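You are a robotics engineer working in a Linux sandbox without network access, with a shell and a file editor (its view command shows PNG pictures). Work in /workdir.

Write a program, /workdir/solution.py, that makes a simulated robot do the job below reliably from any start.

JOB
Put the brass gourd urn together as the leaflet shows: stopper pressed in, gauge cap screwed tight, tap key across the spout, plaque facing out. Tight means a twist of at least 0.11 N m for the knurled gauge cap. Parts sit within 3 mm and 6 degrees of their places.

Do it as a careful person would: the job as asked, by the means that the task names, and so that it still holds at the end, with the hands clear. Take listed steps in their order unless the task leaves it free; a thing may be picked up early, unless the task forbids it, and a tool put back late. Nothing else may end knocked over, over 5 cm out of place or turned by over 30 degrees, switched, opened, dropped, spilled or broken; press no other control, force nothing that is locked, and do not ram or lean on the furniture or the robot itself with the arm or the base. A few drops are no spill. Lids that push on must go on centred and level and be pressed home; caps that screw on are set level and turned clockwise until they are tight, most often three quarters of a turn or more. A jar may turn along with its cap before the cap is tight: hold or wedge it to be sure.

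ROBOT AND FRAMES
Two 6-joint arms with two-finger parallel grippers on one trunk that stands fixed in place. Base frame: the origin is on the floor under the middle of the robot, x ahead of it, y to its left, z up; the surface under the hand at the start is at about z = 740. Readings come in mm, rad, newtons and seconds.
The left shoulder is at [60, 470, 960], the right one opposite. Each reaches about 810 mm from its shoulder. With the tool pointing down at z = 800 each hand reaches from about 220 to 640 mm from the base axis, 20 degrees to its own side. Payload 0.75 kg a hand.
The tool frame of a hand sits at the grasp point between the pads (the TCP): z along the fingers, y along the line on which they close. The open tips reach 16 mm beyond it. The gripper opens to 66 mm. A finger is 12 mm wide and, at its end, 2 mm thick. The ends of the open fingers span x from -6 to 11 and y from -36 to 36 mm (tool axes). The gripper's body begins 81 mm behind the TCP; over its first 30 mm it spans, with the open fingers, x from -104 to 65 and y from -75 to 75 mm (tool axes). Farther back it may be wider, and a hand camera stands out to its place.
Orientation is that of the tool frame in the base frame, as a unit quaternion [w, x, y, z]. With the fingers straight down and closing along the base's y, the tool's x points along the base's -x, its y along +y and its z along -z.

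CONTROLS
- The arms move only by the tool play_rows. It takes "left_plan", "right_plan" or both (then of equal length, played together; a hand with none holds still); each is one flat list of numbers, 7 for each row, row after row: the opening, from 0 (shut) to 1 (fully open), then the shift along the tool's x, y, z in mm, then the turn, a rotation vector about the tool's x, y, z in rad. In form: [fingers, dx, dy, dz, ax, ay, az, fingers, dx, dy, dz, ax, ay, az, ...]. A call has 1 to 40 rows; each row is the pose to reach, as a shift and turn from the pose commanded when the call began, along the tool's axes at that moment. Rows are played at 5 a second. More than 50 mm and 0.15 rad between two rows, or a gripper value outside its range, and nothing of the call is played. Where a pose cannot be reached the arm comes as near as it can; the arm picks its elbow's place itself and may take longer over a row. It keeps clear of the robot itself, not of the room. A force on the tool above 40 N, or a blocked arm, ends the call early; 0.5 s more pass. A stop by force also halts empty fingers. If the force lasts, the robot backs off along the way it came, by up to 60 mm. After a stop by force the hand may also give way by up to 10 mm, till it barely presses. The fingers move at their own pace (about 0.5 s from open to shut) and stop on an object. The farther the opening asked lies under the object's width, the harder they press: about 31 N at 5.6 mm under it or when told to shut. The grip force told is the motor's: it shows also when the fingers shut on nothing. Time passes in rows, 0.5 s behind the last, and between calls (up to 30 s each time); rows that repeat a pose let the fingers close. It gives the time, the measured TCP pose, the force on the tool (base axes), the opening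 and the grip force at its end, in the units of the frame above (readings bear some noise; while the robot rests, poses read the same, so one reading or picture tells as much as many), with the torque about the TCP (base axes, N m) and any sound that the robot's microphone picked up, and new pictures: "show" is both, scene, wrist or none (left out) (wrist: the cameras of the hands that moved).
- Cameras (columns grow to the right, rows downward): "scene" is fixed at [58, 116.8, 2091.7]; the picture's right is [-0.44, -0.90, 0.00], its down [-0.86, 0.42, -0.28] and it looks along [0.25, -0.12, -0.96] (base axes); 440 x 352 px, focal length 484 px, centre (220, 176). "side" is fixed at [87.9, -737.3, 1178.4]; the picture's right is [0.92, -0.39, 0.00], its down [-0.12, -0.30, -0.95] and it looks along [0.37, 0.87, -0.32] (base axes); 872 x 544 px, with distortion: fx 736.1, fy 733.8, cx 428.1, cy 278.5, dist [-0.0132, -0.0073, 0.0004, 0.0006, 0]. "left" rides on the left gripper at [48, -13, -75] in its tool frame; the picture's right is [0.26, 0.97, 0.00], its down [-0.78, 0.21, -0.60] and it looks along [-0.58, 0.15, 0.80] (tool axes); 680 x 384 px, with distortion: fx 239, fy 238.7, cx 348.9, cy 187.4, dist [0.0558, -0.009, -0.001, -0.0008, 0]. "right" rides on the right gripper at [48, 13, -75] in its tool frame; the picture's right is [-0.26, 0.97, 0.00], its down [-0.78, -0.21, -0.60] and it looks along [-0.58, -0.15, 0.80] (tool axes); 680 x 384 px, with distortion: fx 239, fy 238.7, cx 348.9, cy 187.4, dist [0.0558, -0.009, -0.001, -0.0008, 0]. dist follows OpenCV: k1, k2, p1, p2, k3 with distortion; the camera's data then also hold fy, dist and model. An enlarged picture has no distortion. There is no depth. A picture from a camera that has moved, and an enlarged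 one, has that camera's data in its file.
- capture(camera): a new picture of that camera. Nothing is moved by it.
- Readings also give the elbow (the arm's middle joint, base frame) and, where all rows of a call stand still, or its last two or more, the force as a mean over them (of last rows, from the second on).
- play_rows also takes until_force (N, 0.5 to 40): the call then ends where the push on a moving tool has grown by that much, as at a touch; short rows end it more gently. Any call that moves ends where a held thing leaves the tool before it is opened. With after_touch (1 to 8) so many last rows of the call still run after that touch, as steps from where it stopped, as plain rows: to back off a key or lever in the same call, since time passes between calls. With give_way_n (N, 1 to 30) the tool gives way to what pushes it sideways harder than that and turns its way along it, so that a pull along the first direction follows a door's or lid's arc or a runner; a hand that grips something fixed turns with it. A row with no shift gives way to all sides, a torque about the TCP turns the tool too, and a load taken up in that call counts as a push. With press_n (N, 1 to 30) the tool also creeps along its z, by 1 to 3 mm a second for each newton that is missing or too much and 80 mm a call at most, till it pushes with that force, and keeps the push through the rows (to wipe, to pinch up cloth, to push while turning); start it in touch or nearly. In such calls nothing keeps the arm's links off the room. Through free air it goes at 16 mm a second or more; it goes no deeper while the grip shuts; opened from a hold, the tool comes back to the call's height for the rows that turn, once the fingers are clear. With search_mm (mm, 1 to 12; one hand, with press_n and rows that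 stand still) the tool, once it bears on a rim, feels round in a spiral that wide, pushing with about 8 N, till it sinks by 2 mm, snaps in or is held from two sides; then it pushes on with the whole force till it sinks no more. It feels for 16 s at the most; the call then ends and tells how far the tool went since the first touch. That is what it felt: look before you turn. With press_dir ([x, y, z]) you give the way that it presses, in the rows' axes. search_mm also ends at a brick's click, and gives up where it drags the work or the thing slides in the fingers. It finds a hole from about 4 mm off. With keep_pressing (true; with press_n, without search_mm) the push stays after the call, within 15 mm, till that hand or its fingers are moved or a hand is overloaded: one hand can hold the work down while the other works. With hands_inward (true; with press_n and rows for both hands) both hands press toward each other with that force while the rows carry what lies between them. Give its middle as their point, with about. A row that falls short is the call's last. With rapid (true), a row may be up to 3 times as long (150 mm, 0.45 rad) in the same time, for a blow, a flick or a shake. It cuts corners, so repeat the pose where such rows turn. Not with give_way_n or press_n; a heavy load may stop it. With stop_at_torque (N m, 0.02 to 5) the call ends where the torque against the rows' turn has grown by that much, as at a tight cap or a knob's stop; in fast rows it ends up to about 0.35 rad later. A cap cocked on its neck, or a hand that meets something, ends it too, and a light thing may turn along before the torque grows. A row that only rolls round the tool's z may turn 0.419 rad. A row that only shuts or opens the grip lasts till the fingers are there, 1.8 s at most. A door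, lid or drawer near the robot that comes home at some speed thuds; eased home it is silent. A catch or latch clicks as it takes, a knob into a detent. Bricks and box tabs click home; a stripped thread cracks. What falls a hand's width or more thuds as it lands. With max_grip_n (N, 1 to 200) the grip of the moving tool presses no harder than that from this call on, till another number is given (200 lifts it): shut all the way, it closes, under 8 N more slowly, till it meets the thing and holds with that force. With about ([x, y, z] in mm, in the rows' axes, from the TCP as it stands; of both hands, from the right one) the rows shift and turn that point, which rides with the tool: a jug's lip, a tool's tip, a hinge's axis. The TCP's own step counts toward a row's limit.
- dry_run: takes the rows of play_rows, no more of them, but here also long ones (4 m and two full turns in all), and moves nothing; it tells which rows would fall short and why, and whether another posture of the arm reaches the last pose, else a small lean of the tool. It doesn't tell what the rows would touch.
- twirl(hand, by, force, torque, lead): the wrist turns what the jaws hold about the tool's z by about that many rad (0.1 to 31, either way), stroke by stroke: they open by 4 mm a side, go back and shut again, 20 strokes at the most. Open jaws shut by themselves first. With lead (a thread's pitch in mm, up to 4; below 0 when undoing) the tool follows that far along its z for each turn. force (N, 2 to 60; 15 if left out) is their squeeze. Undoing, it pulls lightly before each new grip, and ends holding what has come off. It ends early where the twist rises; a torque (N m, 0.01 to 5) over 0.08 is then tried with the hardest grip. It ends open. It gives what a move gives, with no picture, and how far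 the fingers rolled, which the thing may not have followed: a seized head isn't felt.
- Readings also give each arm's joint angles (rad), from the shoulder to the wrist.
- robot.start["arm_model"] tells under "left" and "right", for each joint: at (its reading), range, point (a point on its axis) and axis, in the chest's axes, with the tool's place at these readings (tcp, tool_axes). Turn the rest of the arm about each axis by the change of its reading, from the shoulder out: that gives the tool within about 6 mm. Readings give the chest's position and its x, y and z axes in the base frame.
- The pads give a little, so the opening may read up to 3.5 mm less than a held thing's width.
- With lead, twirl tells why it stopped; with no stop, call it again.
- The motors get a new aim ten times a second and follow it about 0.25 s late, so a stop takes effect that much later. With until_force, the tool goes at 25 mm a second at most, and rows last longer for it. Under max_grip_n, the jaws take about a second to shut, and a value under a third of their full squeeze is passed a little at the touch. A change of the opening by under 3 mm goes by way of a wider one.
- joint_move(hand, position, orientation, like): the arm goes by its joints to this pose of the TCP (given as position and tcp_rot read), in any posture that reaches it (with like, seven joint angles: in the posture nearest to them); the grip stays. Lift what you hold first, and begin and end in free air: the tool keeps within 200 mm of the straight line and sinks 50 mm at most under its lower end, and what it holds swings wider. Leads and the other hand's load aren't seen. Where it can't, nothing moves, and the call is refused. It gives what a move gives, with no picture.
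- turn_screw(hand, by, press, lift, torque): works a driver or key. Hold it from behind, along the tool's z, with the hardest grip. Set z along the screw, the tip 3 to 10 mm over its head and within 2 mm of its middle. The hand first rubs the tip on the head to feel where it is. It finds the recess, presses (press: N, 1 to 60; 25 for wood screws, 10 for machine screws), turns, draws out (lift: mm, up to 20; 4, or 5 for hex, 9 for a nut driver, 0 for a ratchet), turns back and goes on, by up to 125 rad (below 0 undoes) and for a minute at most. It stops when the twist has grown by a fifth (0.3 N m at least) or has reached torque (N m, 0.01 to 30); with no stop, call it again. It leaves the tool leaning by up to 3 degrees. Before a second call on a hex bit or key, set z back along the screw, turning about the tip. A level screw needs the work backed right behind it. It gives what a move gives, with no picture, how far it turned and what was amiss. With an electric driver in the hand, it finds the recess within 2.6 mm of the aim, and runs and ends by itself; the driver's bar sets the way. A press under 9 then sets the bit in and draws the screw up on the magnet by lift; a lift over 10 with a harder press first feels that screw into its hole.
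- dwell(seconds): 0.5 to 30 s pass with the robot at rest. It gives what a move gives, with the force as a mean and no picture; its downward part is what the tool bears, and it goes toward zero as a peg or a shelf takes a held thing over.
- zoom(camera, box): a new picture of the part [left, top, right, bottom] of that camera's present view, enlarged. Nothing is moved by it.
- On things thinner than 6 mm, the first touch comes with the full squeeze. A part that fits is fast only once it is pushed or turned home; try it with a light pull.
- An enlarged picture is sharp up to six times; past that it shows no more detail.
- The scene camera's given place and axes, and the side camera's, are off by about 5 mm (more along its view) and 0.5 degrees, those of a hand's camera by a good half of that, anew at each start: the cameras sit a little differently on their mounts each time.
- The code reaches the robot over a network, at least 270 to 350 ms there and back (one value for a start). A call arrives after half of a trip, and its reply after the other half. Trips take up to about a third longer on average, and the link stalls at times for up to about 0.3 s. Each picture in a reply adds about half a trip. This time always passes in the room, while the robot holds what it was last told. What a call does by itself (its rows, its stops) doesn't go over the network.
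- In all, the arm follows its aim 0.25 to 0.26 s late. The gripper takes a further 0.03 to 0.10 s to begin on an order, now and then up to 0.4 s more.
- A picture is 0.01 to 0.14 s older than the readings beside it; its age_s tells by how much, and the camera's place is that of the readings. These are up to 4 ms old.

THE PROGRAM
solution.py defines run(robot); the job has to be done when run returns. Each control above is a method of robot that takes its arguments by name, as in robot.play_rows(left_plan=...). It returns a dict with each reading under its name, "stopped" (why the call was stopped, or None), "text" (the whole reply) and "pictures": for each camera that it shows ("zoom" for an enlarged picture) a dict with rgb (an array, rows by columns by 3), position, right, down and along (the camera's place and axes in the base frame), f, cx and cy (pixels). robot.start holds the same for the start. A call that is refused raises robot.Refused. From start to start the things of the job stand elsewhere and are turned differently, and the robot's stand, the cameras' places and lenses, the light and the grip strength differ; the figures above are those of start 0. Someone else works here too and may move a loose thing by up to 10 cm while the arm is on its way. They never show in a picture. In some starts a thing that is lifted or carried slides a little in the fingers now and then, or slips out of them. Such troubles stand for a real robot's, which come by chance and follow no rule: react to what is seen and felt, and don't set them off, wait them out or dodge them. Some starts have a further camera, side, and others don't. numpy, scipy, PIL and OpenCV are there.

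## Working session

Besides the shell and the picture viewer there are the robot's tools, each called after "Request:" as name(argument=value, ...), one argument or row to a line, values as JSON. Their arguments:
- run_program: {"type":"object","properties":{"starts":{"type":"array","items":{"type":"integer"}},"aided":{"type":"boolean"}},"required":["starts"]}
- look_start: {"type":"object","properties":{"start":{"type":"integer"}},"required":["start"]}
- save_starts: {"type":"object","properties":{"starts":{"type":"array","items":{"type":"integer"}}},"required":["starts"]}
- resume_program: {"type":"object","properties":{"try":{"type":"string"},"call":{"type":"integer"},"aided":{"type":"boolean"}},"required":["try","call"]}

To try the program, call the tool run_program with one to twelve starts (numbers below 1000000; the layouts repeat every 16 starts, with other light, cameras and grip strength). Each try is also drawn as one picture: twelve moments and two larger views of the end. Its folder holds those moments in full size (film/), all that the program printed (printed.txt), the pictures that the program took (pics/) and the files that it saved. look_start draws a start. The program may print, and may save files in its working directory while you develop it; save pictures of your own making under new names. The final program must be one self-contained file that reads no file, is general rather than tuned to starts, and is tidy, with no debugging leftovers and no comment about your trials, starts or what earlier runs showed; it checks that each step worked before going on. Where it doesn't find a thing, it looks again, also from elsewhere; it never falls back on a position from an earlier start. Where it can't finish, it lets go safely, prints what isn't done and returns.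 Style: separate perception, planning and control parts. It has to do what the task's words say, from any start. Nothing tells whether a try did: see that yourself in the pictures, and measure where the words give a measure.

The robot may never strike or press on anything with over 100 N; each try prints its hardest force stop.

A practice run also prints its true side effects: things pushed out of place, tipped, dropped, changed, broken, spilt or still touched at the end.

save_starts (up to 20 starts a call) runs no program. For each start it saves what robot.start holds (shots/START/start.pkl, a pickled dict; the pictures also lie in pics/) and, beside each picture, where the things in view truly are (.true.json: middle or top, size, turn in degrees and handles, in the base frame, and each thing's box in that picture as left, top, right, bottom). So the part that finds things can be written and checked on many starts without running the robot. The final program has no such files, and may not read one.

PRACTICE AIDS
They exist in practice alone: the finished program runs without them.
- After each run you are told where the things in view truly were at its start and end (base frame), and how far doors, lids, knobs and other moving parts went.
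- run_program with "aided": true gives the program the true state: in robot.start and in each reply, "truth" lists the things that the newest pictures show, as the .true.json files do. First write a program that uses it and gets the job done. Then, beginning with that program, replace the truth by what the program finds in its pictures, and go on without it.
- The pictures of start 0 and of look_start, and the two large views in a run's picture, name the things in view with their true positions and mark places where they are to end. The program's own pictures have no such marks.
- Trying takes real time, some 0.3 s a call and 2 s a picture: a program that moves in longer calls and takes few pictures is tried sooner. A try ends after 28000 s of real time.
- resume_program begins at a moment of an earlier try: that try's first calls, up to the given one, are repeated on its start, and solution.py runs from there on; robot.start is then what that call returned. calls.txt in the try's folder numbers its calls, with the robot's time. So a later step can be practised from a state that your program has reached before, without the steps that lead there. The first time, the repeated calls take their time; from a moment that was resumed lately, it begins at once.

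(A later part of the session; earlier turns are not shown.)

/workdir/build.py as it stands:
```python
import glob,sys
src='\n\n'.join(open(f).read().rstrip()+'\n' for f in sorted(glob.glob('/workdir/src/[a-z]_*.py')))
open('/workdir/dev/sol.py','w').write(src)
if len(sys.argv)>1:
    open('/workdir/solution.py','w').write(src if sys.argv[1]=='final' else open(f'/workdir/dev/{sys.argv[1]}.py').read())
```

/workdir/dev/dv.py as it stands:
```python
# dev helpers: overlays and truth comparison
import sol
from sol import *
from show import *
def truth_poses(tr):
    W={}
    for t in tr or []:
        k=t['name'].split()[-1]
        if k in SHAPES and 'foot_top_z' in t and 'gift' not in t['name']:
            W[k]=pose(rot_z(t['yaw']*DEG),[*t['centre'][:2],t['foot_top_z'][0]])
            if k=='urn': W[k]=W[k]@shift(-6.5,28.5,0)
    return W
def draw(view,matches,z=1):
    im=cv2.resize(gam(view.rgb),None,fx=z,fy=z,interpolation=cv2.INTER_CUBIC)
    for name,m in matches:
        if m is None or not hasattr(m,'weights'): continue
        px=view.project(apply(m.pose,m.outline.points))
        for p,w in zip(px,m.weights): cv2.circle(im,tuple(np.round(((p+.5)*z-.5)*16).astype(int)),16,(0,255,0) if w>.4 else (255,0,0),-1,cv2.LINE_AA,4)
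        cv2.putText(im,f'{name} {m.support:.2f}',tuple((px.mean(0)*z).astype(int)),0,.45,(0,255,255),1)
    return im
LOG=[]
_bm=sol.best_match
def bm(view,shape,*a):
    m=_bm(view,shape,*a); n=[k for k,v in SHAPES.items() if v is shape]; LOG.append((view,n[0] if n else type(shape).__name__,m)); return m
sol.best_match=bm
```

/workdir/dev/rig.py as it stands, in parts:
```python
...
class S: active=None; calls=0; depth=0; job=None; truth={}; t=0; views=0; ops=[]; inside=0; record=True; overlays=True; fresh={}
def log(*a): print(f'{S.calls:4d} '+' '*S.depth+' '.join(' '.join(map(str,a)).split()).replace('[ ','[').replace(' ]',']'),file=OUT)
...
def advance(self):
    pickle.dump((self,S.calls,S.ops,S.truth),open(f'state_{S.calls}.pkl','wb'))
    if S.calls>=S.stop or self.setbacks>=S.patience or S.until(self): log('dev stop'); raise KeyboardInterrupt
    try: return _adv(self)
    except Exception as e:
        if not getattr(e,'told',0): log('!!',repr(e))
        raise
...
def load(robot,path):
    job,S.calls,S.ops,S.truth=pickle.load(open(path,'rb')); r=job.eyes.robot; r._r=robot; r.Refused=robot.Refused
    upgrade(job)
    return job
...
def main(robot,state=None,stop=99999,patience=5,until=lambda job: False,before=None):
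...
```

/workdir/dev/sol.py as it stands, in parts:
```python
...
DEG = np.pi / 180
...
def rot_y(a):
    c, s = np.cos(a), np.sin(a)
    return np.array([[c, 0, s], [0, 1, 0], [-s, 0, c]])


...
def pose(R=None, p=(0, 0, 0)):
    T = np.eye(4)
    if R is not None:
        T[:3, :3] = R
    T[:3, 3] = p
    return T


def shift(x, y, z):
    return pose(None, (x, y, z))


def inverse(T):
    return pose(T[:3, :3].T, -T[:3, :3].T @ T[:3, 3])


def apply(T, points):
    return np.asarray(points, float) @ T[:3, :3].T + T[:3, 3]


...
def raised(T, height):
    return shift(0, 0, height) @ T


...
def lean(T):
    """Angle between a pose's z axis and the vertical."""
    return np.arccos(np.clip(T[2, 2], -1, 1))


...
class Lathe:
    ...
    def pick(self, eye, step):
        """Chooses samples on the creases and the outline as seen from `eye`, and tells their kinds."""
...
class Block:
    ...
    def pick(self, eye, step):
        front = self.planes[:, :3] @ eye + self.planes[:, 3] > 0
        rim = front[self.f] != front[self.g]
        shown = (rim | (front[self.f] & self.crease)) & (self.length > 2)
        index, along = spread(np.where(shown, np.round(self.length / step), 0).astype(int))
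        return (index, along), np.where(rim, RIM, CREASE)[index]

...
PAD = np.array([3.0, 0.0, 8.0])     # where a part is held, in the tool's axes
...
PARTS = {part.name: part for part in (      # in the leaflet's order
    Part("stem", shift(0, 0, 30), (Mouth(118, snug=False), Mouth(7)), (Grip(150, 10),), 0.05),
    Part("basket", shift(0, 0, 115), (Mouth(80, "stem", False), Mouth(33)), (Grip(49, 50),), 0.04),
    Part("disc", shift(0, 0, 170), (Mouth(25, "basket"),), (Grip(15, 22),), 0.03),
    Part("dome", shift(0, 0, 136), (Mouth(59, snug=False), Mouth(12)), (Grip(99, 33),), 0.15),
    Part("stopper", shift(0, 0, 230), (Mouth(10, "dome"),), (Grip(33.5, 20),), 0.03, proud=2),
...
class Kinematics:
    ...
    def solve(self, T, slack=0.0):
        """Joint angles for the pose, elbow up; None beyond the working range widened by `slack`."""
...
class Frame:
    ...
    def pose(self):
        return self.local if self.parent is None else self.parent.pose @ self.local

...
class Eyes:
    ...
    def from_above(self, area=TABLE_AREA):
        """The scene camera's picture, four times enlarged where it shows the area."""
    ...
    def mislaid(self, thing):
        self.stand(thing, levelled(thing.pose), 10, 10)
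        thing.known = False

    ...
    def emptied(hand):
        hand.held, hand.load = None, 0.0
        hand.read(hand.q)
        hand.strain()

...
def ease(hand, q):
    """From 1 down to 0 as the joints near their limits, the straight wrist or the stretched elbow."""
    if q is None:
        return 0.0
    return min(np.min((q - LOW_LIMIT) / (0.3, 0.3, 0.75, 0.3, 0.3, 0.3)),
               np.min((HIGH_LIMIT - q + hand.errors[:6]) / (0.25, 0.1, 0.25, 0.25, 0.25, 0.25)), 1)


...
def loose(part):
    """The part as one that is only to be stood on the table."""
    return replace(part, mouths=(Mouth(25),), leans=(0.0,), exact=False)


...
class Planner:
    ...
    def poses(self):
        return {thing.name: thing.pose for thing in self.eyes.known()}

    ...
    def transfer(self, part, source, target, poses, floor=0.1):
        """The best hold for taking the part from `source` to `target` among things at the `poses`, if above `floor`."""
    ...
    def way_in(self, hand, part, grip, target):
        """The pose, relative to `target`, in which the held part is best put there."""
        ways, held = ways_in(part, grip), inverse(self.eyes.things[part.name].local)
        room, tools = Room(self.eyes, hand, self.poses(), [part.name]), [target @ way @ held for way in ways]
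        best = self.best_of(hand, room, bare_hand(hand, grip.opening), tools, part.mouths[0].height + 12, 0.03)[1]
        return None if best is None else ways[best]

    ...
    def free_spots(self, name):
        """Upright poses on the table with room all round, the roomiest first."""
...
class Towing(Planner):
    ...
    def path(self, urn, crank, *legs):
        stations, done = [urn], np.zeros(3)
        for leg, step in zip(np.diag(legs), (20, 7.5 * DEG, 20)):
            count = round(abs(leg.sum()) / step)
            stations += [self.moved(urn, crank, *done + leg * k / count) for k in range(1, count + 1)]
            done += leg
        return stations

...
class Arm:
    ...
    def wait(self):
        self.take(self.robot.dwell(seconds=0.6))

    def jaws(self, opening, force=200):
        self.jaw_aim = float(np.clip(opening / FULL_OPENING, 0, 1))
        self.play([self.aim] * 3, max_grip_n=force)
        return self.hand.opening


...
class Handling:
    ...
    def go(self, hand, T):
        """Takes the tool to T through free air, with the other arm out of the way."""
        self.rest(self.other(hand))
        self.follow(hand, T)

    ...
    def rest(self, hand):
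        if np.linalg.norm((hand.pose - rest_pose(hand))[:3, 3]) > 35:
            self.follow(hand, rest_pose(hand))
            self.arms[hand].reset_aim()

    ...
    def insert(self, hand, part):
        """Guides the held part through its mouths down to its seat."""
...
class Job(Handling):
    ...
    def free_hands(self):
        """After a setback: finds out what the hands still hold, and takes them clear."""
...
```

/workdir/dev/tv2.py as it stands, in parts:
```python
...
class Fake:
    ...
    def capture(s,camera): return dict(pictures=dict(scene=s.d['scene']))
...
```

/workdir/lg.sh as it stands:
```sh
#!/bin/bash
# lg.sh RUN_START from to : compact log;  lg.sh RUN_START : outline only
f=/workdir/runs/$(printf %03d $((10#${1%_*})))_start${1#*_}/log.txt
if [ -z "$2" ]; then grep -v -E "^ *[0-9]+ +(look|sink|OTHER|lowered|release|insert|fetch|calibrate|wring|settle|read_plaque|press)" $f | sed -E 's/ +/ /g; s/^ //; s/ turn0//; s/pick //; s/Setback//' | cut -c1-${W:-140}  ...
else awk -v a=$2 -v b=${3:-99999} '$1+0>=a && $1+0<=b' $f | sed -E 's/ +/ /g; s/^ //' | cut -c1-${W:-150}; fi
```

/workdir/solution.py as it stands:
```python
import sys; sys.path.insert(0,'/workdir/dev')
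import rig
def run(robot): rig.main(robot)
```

```bash
cd /workdir && ./lg.sh 40_30 | tr '|' '\n' | grep -n -i "plaque" | head; ./lg.sh 40_20 | tr '|' '\n' | grep -i "plaque"; grep -n "plaque" runs/040_start30/log.txt | tail -22 | cut -c1-110
```

```text
14:284 plaque turned round
19:321 above leaflet.84 urn.71 rack.92 stand.78 cap.75 key.87 tube.73 plaque.82 Shape.67
31:593 above leaflet.83 urn.76 rack.92 stand.80 plaque.81 Shape.65
36:627 above leaflet.84 urn.77 rack.92 stand.81 plaque.82 Shape.64
37:627 plaque right q0.95 tilt28
39:657 plaque right q1.00 tilt28
40:723 DONE plaque seat[0.3 1.7 -0.3][0 0 0] e[-0.8 0.4 -1.2]
345 above leaflet.76 urn.78 rack.85 stand.83 cap.78 key.81 tube.77 plaque.84 Shape.71
452 above leaflet.75 urn.78 rack.87 stand.83 cap.78 plaque.83
532 above leaflet.75 urn.77 rack.87 stand.82 cap.78 plaque.83
696 plaque left q0.75 tilt28
736 DONE plaque seat[-0.6 0.9 0.2][0 0 0] e[1.9 -0.6 -1.]
365: 672  look urn.60 plaque.82 dH0.5 seat[0.7 3.9 39.2][5 0 0] in[0 0 -1] t28/0 e[0.3 -1.2 -0.]
366: 673  OTHER urn.54 dome.44 tube.79 plaque- cap.64 dH0.5 seat[0.7 3.9 39.2][5 0 0] in[0 0 -1] t28/0 e[0.3 -
367: 676  look urn.49 plaque.75 dH0.0 seat[0.8 -0.7 19.5][5 0 0] in[0 0 -1] t28/0 e[-0.1 -0.5 0.4]
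368: 677  OTHER urn.56 dome.45 tube.72 plaque- cap.70 dH0.1 seat[0.8 -0.7 19.5][5 0 0] in[0 0 -1] t28/0 e[-0.1
370: 683  look urn.51 plaque.66 dH0.5 seat[4.4 3.9 15.4][7 -1 1] in[0 0 -1] t28/0 e[-0.4 0.1 -0.8]
372: 685  look urn.53 plaque.67 dH0.3 seat[4.5 3.2 21.][5 1 1] in[0 0 -1] t28/-0 e[-0.6 0.3 -1.1]
373: 686  OTHER urn.57 dome.42 tube.70 plaque- cap.69 dH0.1 seat[4.5 3.2 21.][5 1 1] in[0 0 -1] t28/-0 e[-0.6 
374: 688  look urn.53 plaque.68 dH0.1 seat[1.3 -0.5 20.][4 0 0] in[0 0 -1] t28/-0 e[0.1 0.1 -1.1]
375: 689  OTHER urn.57 dome.42 tube.70 plaque- cap.69 dH0.0 seat[1.3 -0.5 20.][4 0 0] in[0 0 -1] t28/-0 e[0.1 
377: 694  look urn.52 plaque.42 dH0.2 seat[4.2 2.5 14.8][5 -3 1] in[0 0 -1] t28/-0 e[-0.8 1.2 -1.3]
378: 695  OTHER urn.57 dome.37 tube.69 plaque- cap.69 dH0.0 seat[4.2 2.5 14.8][5 -3 1] in[0 0 -1] t28/-0 e[-0.
379: 696  look urn.53 rack.83 dome.73 plaque.85! dH0.2 seat[5.2 -0. 14.1][1 -2 0] in[0 -1 0] t32/-1 e[0.5 0.7 
382: 700  look urn.53 plaque.88 dH0.2 seat[6.3 2.5 13.][1 -3 -1] in[0 -1 0] t32/-0 e[0.4 0.3 -2.]
384: 702  look urn.53 plaque.86 dH0.2 seat[5.3 1.3 21.5][-1 -1 1] in[0 -1 0] t33/0 e[0.4 0.8 -2.5]
385: 703  OTHER urn.57 dome.45 tube.68 plaque- cap.72 dH0.0 seat[5.3 1.3 21.5][-1 -1 1] in[0 -1 0] t33/0 e[0.4
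386: 707  look urn.52 plaque.87 dH0.2 seat[1. 1.3 20.5][4 -1 0] in[-1 -2 0] t33/0 e[1. 1.7 -2.5]
387: 708  OTHER urn.57 dome.40 tube.68 plaque- cap.71 dH0.0 seat[1. 1.3 20.5][4 -1 0] in[-1 -2 0] t33/0 e[1. 1
389: 713  look urn.52 plaque.88 dH0.2 seat[0.5 3.2 9.6][4 -2 0] in[-1 -2 0] t33/0 e[0.7 1.2 -2.4]
392: 719  look urn.45 plaque.87 dH0.3 seat[2.6 4.2 -1.][4 -2 -1] in[-1 -2 0] t33/0 e[0.4 1.6 -3.]
395: 722  look urn.52 plaque.86 dH0.4 seat[0.3 1.7 -0.3][0 0 0] e[-0.8 0.4 -1.2]
396: 723  OTHER urn.58 dome.39 tube.72 plaque- cap.71 dH0.0 seat[0.3 1.7 -0.3][0 0 0] e[-0.8 0.4 -1.2]
397: 723 DONE plaque seat[0.3 1.7 -0.3][0 0 0] e[-0.8 0.4 -1.2]
```

```bash
cd /workdir && ./lg.sh 40_30 627 723 | cut -c1-140 | grep -v OTHER | sed -n 1,70p; ./lg.sh 40_20 696 736 | grep -v OTHER| cut -c1-140 | head -12
```

```text
627 find urn True [481.8 -1.8 740.] 62 0.77 0.92 0.81 0.82 0.64
627 above leaflet.84 urn.77 rack.92 stand.81 plaque.82 Shape.64
627 read_plaque
627 fetch plaque
627 pick plaque right q0.95 tilt28 turn0
630 look plaque.83 stand.71 dH2.2
634 look plaque.72 stand.55 dH0.2
637 look plaque.74 stand.55 dH0.1
641 look plaque.77 stand.75 dH1.5 in[0 0 1] t27/-0
642 set_aside right
645 look plaque.86 dH0.0 in[0 0 1] t28/-0
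647 look plaque.83 dH0.0 in[0 0 1] t28/-0
652 sink 14:-0.5 6:-0.4 3:-0.3 2:1.1 2:1.7
653 look plaque.82 dH0.0 in[0 0 1] t28/-0
653 lowered -0.9
653 release right
656 look rack.82 plaque.96 dH2.2
657 fetch plaque
657 pick plaque right q1.00 tilt28 turn0
660 look plaque.88 dH1.1
664 look urn.29 plaque.90 dH0.4
666 look urn.46 plaque.89 dH0.4
669 look urn.59 plaque.83 dH1.4 in[0 0 -1] t28/0
670 insert right plaque
672 look urn.60 plaque.82 dH0.5 seat[0.7 3.9 39.2][5 0 0] in[0 0 -1] t28/0 e[0.3 -1.2 -0.]
676 look urn.49 plaque.75 dH0.0 seat[0.8 -0.7 19.5][5 0 0] in[0 0 -1] t28/0 e[-0.1 -0.5 0.4]
682 sink 9:-0.2 7:1.0 7:1.5 6:2.1
683 look urn.51 plaque.66 dH0.5 seat[4.4 3.9 15.4][7 -1 1] in[0 0 -1] t28/0 e[-0.4 0.1 -0.8]
683 lowered 4.1
685 look urn.53 plaque.67 dH0.3 seat[4.5 3.2 21.][5 1 1] in[0 0 -1] t28/-0 e[-0.6 0.3 -1.1]
688 look urn.53 plaque.68 dH0.1 seat[1.3 -0.5 20.][4 0 0] in[0 0 -1] t28/-0 e[0.1 0.1 -1.1]
693 sink 11:-0.1 8:-0.3 6:0.8 5:1.3
694 look urn.52 plaque.42 dH0.2 seat[4.2 2.5 14.8][5 -3 1] in[0 0 -1] t28/-0 e[-0.8 1.2 -1.3]
696 look urn.53 rack.83 dome.73 plaque.85! dH0.2 seat[5.2 -0. 14.1][1 -2 0] in[0 -1 0] t32/-1 e[0.5 0.7 -1.9]
696 lowered 2.8
699 sink 8:1.2 9:-0.1 8:0.7 7:1.1
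700 look urn.53 plaque.88 dH0.2 seat[6.3 2.5 13.][1 -3 -1] in[0 -1 0] t32/-0 e[0.4 0.3 -2.]
700 lowered 13.0
702 look urn.53 plaque.86 dH0.2 seat[5.3 1.3 21.5][-1 -1 1] in[0 -1 0] t33/0 e[0.4 0.8 -2.5]
707 look urn.52 plaque.87 dH0.2 seat[1. 1.3 20.5][4 -1 0] in[-1 -2 0] t33/0 e[1. 1.7 -2.5]
712 sink 11:-0.4 5:-0.6 3:-0.2 0:-0.5
713 look urn.52 plaque.88 dH0.2 seat[0.5 3.2 9.6][4 -2 0] in[-1 -2 0] t33/0 e[0.7 1.2 -2.4]
713 lowered -1.7
718 sink 12:-0.4 8:-0.3 2:-0.6 2:-0.8 2:0.2 2:-0.0
719 look urn.45 plaque.87 dH0.3 seat[2.6 4.2 -1.][4 -2 -1] in[-1 -2 0] t33/0 e[0.4 1.6 -3.]
719 lowered -1.0
719 release right
722 look urn.52 plaque.86 dH0.4 seat[0.3 1.7 -0.3][0 0 0] e[-0.8 0.4 -1.2]
723 DONE plaque seat[0.3 1.7 -0.3][0 0 0] e[-0.8 0.4 -1.2]
723 leave
696 DONE cap seat[0. -0.1 0.3][0 0] e[-1. 0.1 -0.4]
696 read_plaque
696 fetch plaque
696 pick plaque left q0.75 tilt28 turn0
701 look urn.55 plaque.87 stand.46 dH0.7
704 look urn.54 plaque.85 stand.54 dH0.7
706 look urn.57 plaque.89 stand.53 dH0.5
710 look urn.77 plaque.84 key.83 stand.69 dH1.2 in[1 0 1] t28/0
711 insert left plaque
714 look urn.60 plaque.85 key.77 dH0.4 seat[1.9 2.3 36.5][4 -1 1] in[1 0 2] t28/0 e[1.7 -0.7 0.3]
718 look urn.56 plaque.82 dH0.2 seat[-0.4 -0.2 19.7][4 -1 0] in[1 0 2] t27/0 e[1.7 -1. -0.4]
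722 look urn.57 plaque.83 dH0.1 seat[-0.2 -0.3 20.3][4 0 0] in[1 1 2] t27/0 e[2. -0.7 0.1]
```

```bash
cd /workdir && python - <<'E'
import cv2,numpy as np,sys
sys.path.insert(0,'dev'); from show import gam
f=['runs/040_start30/p0660.png','runs/040_start30/p0683.png','runs/040_start20/p0704.png','runs/040_start30/p0722.png']
ims=[gam(cv2.imread(x))[...,::-1] for x in f]
cv2.imwrite('/tmp/m.png',np.vstack([np.hstack(ims[:2]),np.hstack(ims[2:])]))
E
```

```text
(no output)
```

View /tmp/m.png

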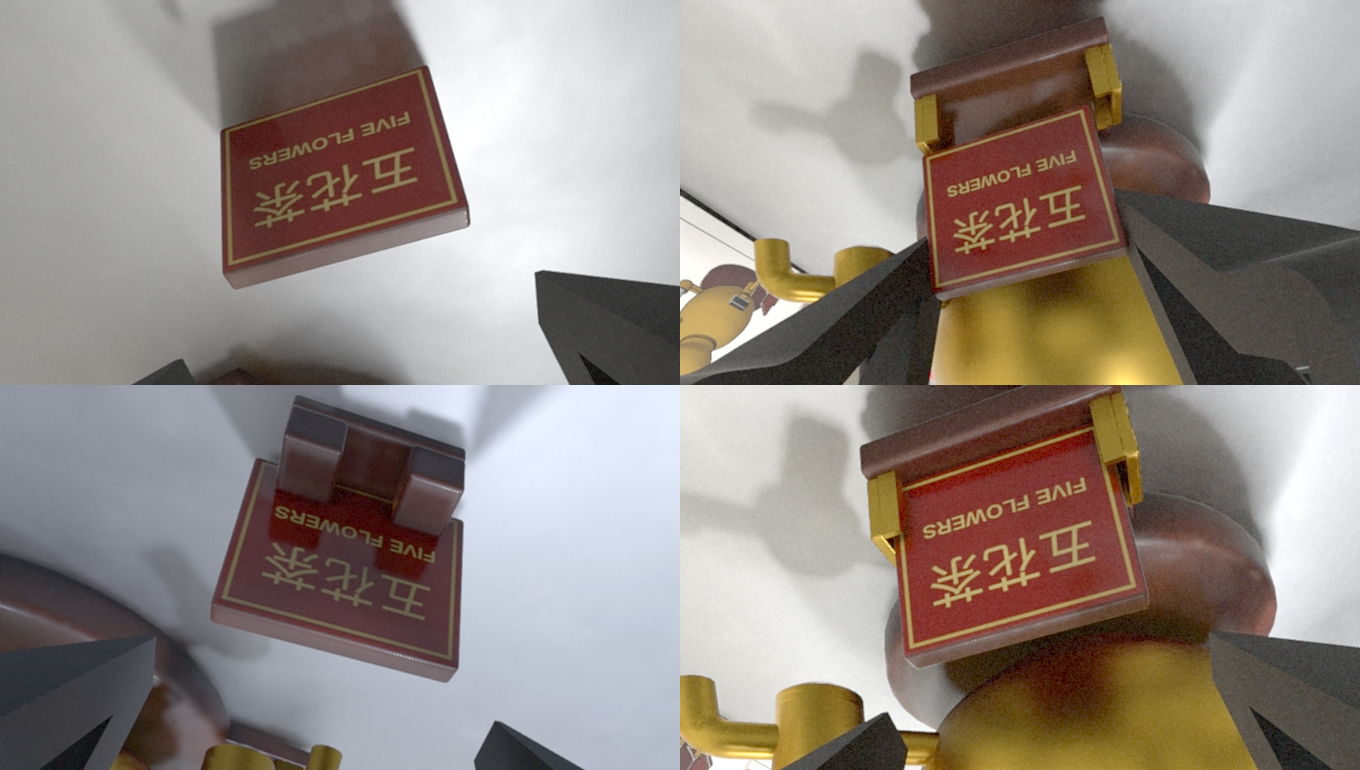

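```bash
cd /workdir && python - <<'E'
import sys; sys.path.insert(0,'/workdir/dev')
from replay import *
start,ops=pickle.load(open('runs/040_start28/ops.pkl','rb'))
p=[o for o in ops if o[0]=='pic' and 'cap' in o[5]]
print(p[0][5]['cap']); print(p[-1][5]['cap'])
E
cat res.sh lg.sh; cat dev/tp1.py | head -40; du -sh runs | cut -f1; df -h /workdir | tail -1
```

```text
{'name': 'knurled gauge cap', 'centre': [402.0, -42.0, 758.0], 'size': [27.0, 26.0, 37.0], 'yaw': -4.0, 'tilt': 0, 'foot_top_z': [740.0, 777.0]}
{'name': 'knurled gauge cap', 'centre': [488.0, 36.0, 753.0], 'size': [27.0, 26.0, 37.0], 'yaw': 61.0, 'tilt': 90, 'foot_top_z': [735.0, 772.0]}
#!/bin/bash
# res.sh RUN_START CALL [python kwargs]: make solution.py resume from that checkpoint
d=/workdir/runs/$(printf %03d $((10#${1%_*})))_start${1#*_}
ls $d/state_$2.pkl >/dev/null || ls $d | grep state | tr '\n' ' '
cat > /workdir/dev/t_res.py <<F
import sys; sys.path.insert(0,'/workdir/dev')
import rig
def run(robot): rig.main(robot,'$d/state_$2.pkl',$3)
F
cd /workdir; python build.py t_res; basename $d
#!/bin/bash
# lg.sh RUN_START from to : compact log;  lg.sh RUN_START : outline only
f=/workdir/runs/$(printf %03d $((10#${1%_*})))_start${1#*_}/log.txt
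if [ -z "$2" ]; then grep -v -E "^ *[0-9]+ +(look|sink|OTHER|lowered|release|insert|fetch|calibrate|wring|settle|read_plaque|press)" $f | sed -E 's/ +/ /g; s/^ //; s/ turn0//; s/pick //; s/Setback//' | cut -c1-${W:-140} | paste -s -d'|'
else awk -v a=$2 -v b=${3:-99999} '$1+0>=a && $1+0<=b' $f | sed -E 's/ +/ /g; s/^ //' | cut -c1-${W:-150}; fi
from dv import *
from feas import layout
from truth import load_truth
import time
np.set_printoptions(suppress=True,precision=1,linewidth=200)
def world(s):
    class R: start=pickle.load(open(f'/workdir/shots/{s}/start.pkl','rb'))
    E=Eyes(R); W=layout(s); T=load_truth(s)
    t=T.get('gourd urn leaflet')
    W['leaflet']=pose(rot_z((t['yaw']+90)*DEG),(*t['centre'][:2],740))@shift(-76,0,0) if t else shift(W['stand'][0,3]+380,W['stand'][1,3]-50,740)
    for n,X in W.items(): E.things[n].put(E.table,X,np.zeros(6)); E.things[n].known=True
    for h,st in HOLDERS.items():
        for n in st: E.things[n].hand_to(E.things[h])
    for h in E.hands.values(): h.read(h.kinematics.solve(rest_pose(h)))
    x0,y0=W['stand'][:2,3]
    E.clutter=np.array([(x0+x,y0+y,752) for x in range(20,320,5) for y in range(215,280,5)],float)
    pts=np.vstack([t.cloud() for t in E.known()]); E.ground=pts[pts[:,2]<748,:2]
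    return E,W
def tag(h):
    return f"{h.hand.name[0]}{h.quality:.2f}/t{np.arccos(-h.grasp[2,2])/DEG:.0f}".replace('0.','.') if h.hand else 'NONE'
def sketch(W,k=.5,extra=()):
    im=np.full((int(600*k),int(700*k),3),255,np.uint8)
    for n,T in list(W.items())+list(extra):
        p=apply(T,SHAPES[n].cloud); im[np.clip(((800-p[:,0])*k).astype(int),0,im.shape[0]-1),np.clip(((380-p[:,1])*k).astype(int),0,im.shape[1]-1)]=(0,0,0) if W[n] is T else (0,0,255)
    return im
if __name__=='__main__':
  ims=[]
  for s in range(16):
    E,W=world(s); im=sketch(W,.45); cv2.putText(im,f'L{s}',(3,260),0,.5,(255,0,0)); ims.append(np.pad(im,((1,1),(1,1),(0,0))))
  cv2.imwrite('/tmp/m.png',np.vstack([np.hstack(ims[k:k+4]) for k in range(0,16,4)]))
5.3G
/dev/vda        252G  7.0G   75G   9% /
```

```bash
cd /workdir && cat > dev/t_drop.py <<'E'
import sys; sys.path.insert(0,'/workdir/dev')
import rig
from rig import *
def drop(job,name,spot,height,tilt,turn):
    part=PARTS[name]; P=job.planner; poses=P.poses()
    hold=P.transfer(loose(part),poses[name],spot,poses)
    if not hold.hand: log('no hold',name); return
    job.pick(part,hold); hand=hold.hand; thing=hand.held
    way=P.way_in(hand,loose(part),hand.grip,spot); T=raised(spot@way,height)@inverse(thing.local)
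    for a in (tilt,tilt/2,0):
        U=T@shift(*PAD)@pose(rot_y(-a*DEG))@shift(*-PAD)
        if ease(hand,hand.kinematics.solve(U))>.1: break
    job.go(hand,U); at=thing.pose
    job.arms[hand].jaws(66); job.arms[hand].wait(); job.arms[hand].wait(); job.eyes.mislaid(thing); job.eyes.emptied(hand)
    job.rest(hand); job.eyes.robot.capture(camera='scene'); t=S.fresh.get(name)
    log('DROP',name,'from',apply(at,thing.shape.centre),f'lean {lean(at)/DEG:.0f}','->',t and (t['centre'],t['tilt'],t['yaw']))
def before(job):
    rng=np.random.default_rng(int(job.eyes.robot.start['left_position'][0]*10))
    while not job.calibrated: job.advance()
    for name in ('stem','dome','basket','disc','stopper','cap','key','tube','plaque'):
        try:
            spots=job.planner.free_spots(name); spot=spots[rng.integers(min(len(spots),3))]
            drop(job,name,spot,rng.uniform(60,160),rng.choice([0,25,40]),0)
        except job.troubles as e: log('trouble',e); job.free_hands()
    job.eyes.from_above(); pickle.dump((job,S.calls,S.ops,S.truth),open(f'state_{S.calls}.pkl','wb')); S.stop=0
def run(robot): rig.main(robot,before=before)
E
python build.py t_drop
```

```text
(no output)
```

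Request:
run_program(
  starts=[2,3,13],
  aided=true,
)

```text
start 2: the program ran to its end; ended at 322 s after 177 calls; force stops 0; side effects: ur key on the floor; picture: runs/041_start2/film.png
truly, at the start (base frame, mm): brass gourd urn middle [469.0, 20.0, 814.0], turned -63.0 degrees; riser stem middle [564.0, 232.0, 822.0], turned 3.0 degrees; herb basket middle [462.0, 226.0, 767.0], turned 177.0 degrees; spreader disc middle [351.0, 220.0, 748.0], turned 112.0 degrees; brass dome middle [446.0, -210.0, 792.0], turned 112.0 degrees; tap key middle [284.0, -125.0, 767.0], turned -90.0 degrees; sight tube middle [284.0, -225.0, 789.0], turned 90.0 degrees; red tea plaque middle [284.0, 60.0, 766.0], turned -90.0 degrees; brass stopper middle [277.0, -14.0, 759.0], turned -156.0 degrees; knurled gauge cap middle [350.0, -164.0, 758.0], turned -78.0 degrees; yellow packet middle [324.0, 305.0, 749.0], turned -86.0 degrees; green packet middle [409.0, 305.0, 749.0], turned -90.0 degrees; blue packet middle [494.0, 305.0, 749.0], turned -94.0 degrees; red gift box right front ear middle [339.0, 404.0, 741.0], turned to -0.0 degrees (shut 90.0, open 0.0); orange tin middle [579.0, 310.0, 749.0], turned -90.0 degrees; red gift box right side middle [434.0, 404.0, 741.0], turned to 0.0 degrees (shut 90.0, open 0.0)
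truly, at the end (base frame, mm): brass gourd urn middle [469.0, 20.0, 814.0], turned -63.0 degrees; riser stem middle [461.0, 163.0, 754.0], turned -89.0 degrees; herb basket middle [462.0, 226.0, 767.0], turned 177.0 degrees; spreader disc middle [351.0, 220.0, 748.0], turned 112.0 degrees; brass dome middle [535.0, -219.0, 792.0], turned 113.0 degrees; tap key middle [1063.0, -1433.0, 7.0], turned -76.0 degrees; sight tube middle [433.0, -198.0, 746.0], turned -116.0 degrees; red tea plaque middle [284.0, 60.0, 766.0], turned -90.0 degrees; brass stopper middle [383.0, -20.0, 754.0], turned -40.0 degrees; knurled gauge cap middle [410.0, -127.0, 753.0], turned -151.0 degrees; yellow packet middle [324.0, 305.0, 749.0], turned -86.0 degrees; green packet middle [409.0, 305.0, 749.0], turned -90.0 degrees; red gift box right front ear middle [339.0, 404.0, 741.0], turned to -0.0 degrees (shut 90.0, open 0.0); red gift box inner wall middle [285.0, 530.0, 741.0], turned to -0.0 degrees (shut 90.0, open 0.0); red gift box wall top middle [313.0, 530.0, 741.0], turned to -0.0 degrees (shut 90.0, open 0.0); red gift box front wall middle [341.0, 530.0, 741.0], turned to -0.0 degrees (shut 90.0, open 0.0)
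truly, parts that move: red gift box right front ear turns from 90 (shut) to 0 (open) degrees: -0 at the start, -0 to -0 on the way, -0 at the end; red gift box right side turns from 90 (shut) to 0 (open) degrees: 0 at the start, 0 to 0 on the way, 0 at the end; red gift box inner wall turns from 90 (shut) to 0 (open) degrees: -0 at the start, -0 to -0 on the way, -0 at the end; red gift box wall top turns from 90 (shut) to 0 (open) degrees: -0 at the start, -0 to -0 on the way, -0 at the end; red gift box front wall turns from 90 (shut) to 0 (open) degrees: -0 at the start, -0 to -0 on the way, -0 at the end; red gift box right back ear turns from 90 (shut) to 0 (open) degrees: 0 at the start, 0 to 0 on the way, 0 at the end; red gift box right lid wing turns from 90 (shut) to 0 (open) degrees: 0 at the start, 0 to 0 on the way, 0 at the end

start 3: the program ran to its end; ended at 418 s after 233 calls; force stops 0; side effects: ur dome on the floor; picture: runs/041_start3/film.png
truly, at the start (base frame, mm): brass gourd urn middle [430.0, -72.0, 814.0], turned -93.0 degrees; riser stem middle [584.0, -139.0, 822.0], turned 1.0 degrees; herb basket middle [462.0, 102.0, 767.0], turned -178.0 degrees; spreader disc middle [349.0, 115.0, 748.0], turned -101.0 degrees; brass dome middle [544.0, -258.0, 792.0], turned 94.0 degrees; tap key middle [284.0, -175.0, 767.0], turned -90.0 degrees; sight tube middle [284.0, -275.0, 789.0], turned 90.0 degrees; red tea plaque middle [284.0, 10.0, 766.0], turned -90.0 degrees; brass stopper middle [433.0, -220.0, 759.0], turned -111.0 degrees; knurled gauge cap middle [270.0, -101.0, 758.0], turned -78.0 degrees; yellow packet middle [324.0, 255.0, 749.0], turned -86.0 degrees; green packet middle [409.0, 255.0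, 749.0], turned -90.0 degrees; blue packet middle [494.0, 255.0, 749.0], turned -94.0 degrees; red gift box right front ear middle [339.0, 354.0, 741.0], turned to -0.0 degrees (shut 90.0, open 0.0); orange tin middle [579.0, 260.0, 749.0], turned -90.0 degrees; red gift box right side middle [434.0, 354.0, 741.0], turned to 0.0 degrees (shut 90.0, open 0.0)
truly, at the end (base frame, mm): brass gourd urn middle [430.0, -72.0, 814.0], turned -93.0 degrees; riser stem middle [616.0, -58.0, 754.0], turned -138.0 degrees; herb basket middle [606.0, -158.0, 767.0], turned -172.0 degrees; spreader disc middle [526.0, -172.0, 753.0], turned -64.0 degrees; brass dome middle [813.0, -75.0, 52.0], turned 48.0 degrees; tap key middle [584.0, -252.0, 747.0], turned 79.0 degrees; sight tube middle [520.0, -265.0, 785.0], turned -141.0 degrees; red tea plaque middle [654.0, -271.0, 765.0], turned -168.0 degrees; brass stopper middle [586.0, -283.0, 759.0], turned -123.0 degrees; knurled gauge cap middle [529.0, -203.0, 759.0], turned 150.0 degrees; red gift box inner wall middle [285.0, 480.0, 741.0], turned to -0.0 degrees (shut 90.0, open 0.0); red gift box wall top middle [313.0, 480.0, 741.0], turned to -0.0 degrees (shut 90.0, open 0.0); red gift box front wall middle [341.0, 480.0, 741.0], turned to -0.0 degrees (shut 90.0, open 0.0); red gift box right front ear middle [339.0, 354.0, 741.0], turned to -0.0 degrees (shut 90.0, open 0.0); red gift box middle [434.0, 480.0, 741.0], turned -90.0 degrees; yellow packet middle [324.0, 255.0, 749.0], turned -86.0 degrees
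truly, parts that move: red gift box right front ear turns from 90 (shut) to 0 (open) degrees: -0 at the start, -0 to -0 on the way, -0 at the end; red gift box right side turns from 90 (shut) to 0 (open) degrees: 0 at the start, 0 to 0 on the way, 0 at the end; red gift box inner wall turns from 90 (shut) to 0 (open) degrees: -0 at the start, -0 to -0 on the way, -0 at the end; red gift box wall top turns from 90 (shut) to 0 (open) degrees: -0 at the start, -0 to -0 on the way, -0 at the end; red gift box front wall turns from 90 (shut) to 0 (open) degrees: -0 at the start, -0 to -0 on the way, -0 at the end; red gift box right back ear turns from 90 (shut) to 0 (open) degrees: 0 at the start, 0 to 0 on the way, 0 at the end

start 13: the program ran to its end; ended at 322 s after 167 calls; force stops 0; side effects: ur dome on the floor; picture: runs/041_start13/film.png
truly, at the start (base frame, mm): brass gourd urn middle [428.0, 3.0, 814.0], turned -93.0 degrees; riser stem middle [326.0, 193.0, 822.0], turned -138.0 degrees; herb basket middle [464.0, 164.0, 767.0], turned 155.0 degrees; spreader disc middle [421.0, 265.0, 748.0], turned -71.0 degrees; brass dome middle [480.0, -179.0, 792.0], turned -180.0 degrees; tap key middle [284.0, -75.0, 767.0], turned -90.0 degrees; sight tube middle [284.0, -175.0, 789.0], turned 90.0 degrees; red tea plaque middle [284.0, 110.0, 766.0], turned -90.0 degrees; brass stopper middle [592.0, -42.0, 759.0], turned -72.0 degrees; knurled gauge cap middle [384.0, -205.0, 758.0], turned -45.0 degrees; yellow packet middle [324.0, 355.0, 749.0], turned -86.0 degrees; green packet middle [409.0, 355.0, 749.0], turned -90.0 degrees
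truly, at the end (base frame, mm): brass gourd urn middle [428.0, 3.0, 814.0], turned -93.0 degrees; riser stem middle [758.0, 215.0, 754.0], turned -83.0 degrees; herb basket middle [641.0, 135.0, 767.0], turned 155.0 degrees; spreader disc middle [421.0, 265.0, 748.0], turned -71.0 degrees; brass dome middle [492.0, -441.0, 42.0], turned -44.0 degrees; tap key middle [376.0, 194.0, 763.0], turned -177.0 degrees; sight tube middle [512.0, -202.0, 746.0], turned 91.0 degrees; red tea plaque middle [562.0, 190.0, 762.0], turned 0.0 degrees; brass stopper middle [592.0, -42.0, 759.0], turned -72.0 degrees; knurled gauge cap middle [383.0, -205.0, 758.0], turned -45.0 degrees; yellow packet middle [324.0, 355.0, 749.0], turned -86.0 degrees; red gift box right front ear middle [339.0, 454.0, 741.0], turned to -0.0 degrees (shut 90.0, open 0.0); green packet middle [409.0, 355.0, 749.0], turned -90.0 degrees; red gift box right side middle [434.0, 454.0, 741.0], turned to 0.0 degrees (shut 90.0, open 0.0); red gift box inner wall middle [285.0, 580.0, 741.0], turned to -0.0 degrees (shut 90.0, open 0.0); red gift box wall top middle [313.0, 580.0, 741.0], turned to -0.0 degrees (shut 90.0, open 0.0)
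truly, parts that move: red gift box right front ear turns from 90 (shut) to 0 (open) degrees: -0 at the start, -0 to -0 on the way, -0 at the end; red gift box inner wall turns from 90 (shut) to 0 (open) degrees: -0 at the start, -0 to -0 on the way, -0 at the end; red gift box wall top turns from 90 (shut) to 0 (open) degrees: -0 at the start, -0 to -0 on the way, -0 at the end; red gift box right side turns from 90 (shut) to 0 (open) degrees: 0 at the start, 0 to 0 on the way, 0 at the end; red gift box right back ear turns from 90 (shut) to 0 (open) degrees: 0 at the start, 0 to 0 on the way, 0 at the end; red gift box right lid wing turns from 90 (shut) to 0 (open) degrees: 0 at the start, 0 to 0 on the way, 0 at the end
```

```bash
cd /workdir && for s in 2 3 13; do grep -E "DROP|trouble|no hold|!!|STOPPED|end sim" runs/041_start$s/log.txt | cut -c1-170; done
```

```text
  52 DROP stem from [622.2 198.6 919.3] lean 40 -> ([461.0, 163.0, 754.0], 97, -89.0)
  72 DROP dome from [541.7 -220.7 924.2] lean 0 -> ([534.0, -218.0, 792.0], 0, 112.0)
  72 no hold basket
  72 no hold disc
  96 DROP stopper from [499.7 -180.5 903.5] lean 0 -> ([383.0, -20.0, 754.0], 111, -40.0)
 117 DROP cap from [440.2 -175.4 865.2] lean 26 -> ([410.0, -127.0, 753.0], 90, -151.0)
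 138 DROP key from [438.5 -167.3 850.8] lean 40 -> ([1063.0, -1433.0, 7.0], 92, -76.0)
 159 DROP tube from [482. -221. 936.2] lean 0 -> ([433.0, -198.0, 746.0], 90, -116.0)
 162  !! Setback('the right hand does not reach')
 162 trouble the right hand does not reach
 177 end sim 313.8 real 263 setbacks 0 left ['stem', 'basket', 'disc', 'dome', 'stopper', 'key', 'tube', 'cap', 'plaque']
  50 DROP stem from [578.9 62.3 902.] lean 0 -> ([616.0, -58.0, 754.0], 97, -138.0)
  69 DROP dome from [610.6 -199.2 937.6] lean 40 -> ([813.0, -75.0, 52.0], 0, 48.0)
  92 DROP basket from [582.8 -190.8 852.1] lean 25 -> ([606.0, -159.0, 767.0], 0, -172.0)
 113 DROP disc from [581.8 -255.2 840.2] lean 40 -> ([528.0, -179.0, 748.0], 180, -60.0)
 133 DROP stopper from [579.8 -260.6 843.3] lean 0 -> ([584.0, -262.0, 759.0], 0, -111.0)
 153 DROP cap from [578.5 -253.4 863.3] lean 40 -> ([529.0, -203.0, 759.0], 115, 150.0)
 175 DROP key from [580.5 -185. 903.1] lean 40 -> ([584.0, -252.0, 747.0], 92, 79.0)
 197 DROP tube from [520.2 -258.6 875.9] lean 0 -> ([520.0, -265.0, 785.0], 0, -141.0)
 221 DROP plaque from [585.9 -259.8 850.1] lean 25 -> ([654.0, -271.0, 765.0], 90, -168.0)
 233 end sim 411.0 real 336 setbacks 0 left ['stem', 'basket', 'disc', 'dome', 'stopper', 'key', 'tube', 'cap', 'plaque']
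  52 DROP stem from [610. 218.5 944.1] lean 25 -> ([758.0, 215.0, 754.0], 97, -83.0)
  71 DROP dome from [569.3 -199.9 955.3] lean 40 -> ([438.0, -201.0, 792.0], 180, -1.0)
  92 DROP basket from [589.3 138.8 876.2] lean 25 -> ([641.0, 135.0, 767.0], 0, 155.0)
  92 no hold disc
  92 no hold stopper
  92 no hold cap
 113 DROP key from [572.2 200.2 922.8] lean 40 -> ([376.0, 194.0, 763.0], 180, -177.0)
 134 DROP tube from [557.5 -200.1 856.6] lean 26 -> ([512.0, -202.0, 746.0], 90, 91.0)
 154 DROP plaque from [560.2 195.4 887.1] lean 1 -> ([562.0, 190.0, 762.0], 0, 0.0)
 167 end sim 313.7 real 261 setbacks 0 left ['stem', 'basket', 'disc', 'dome', 'stopper', 'key', 'tube', 'cap', 'plaque']
```

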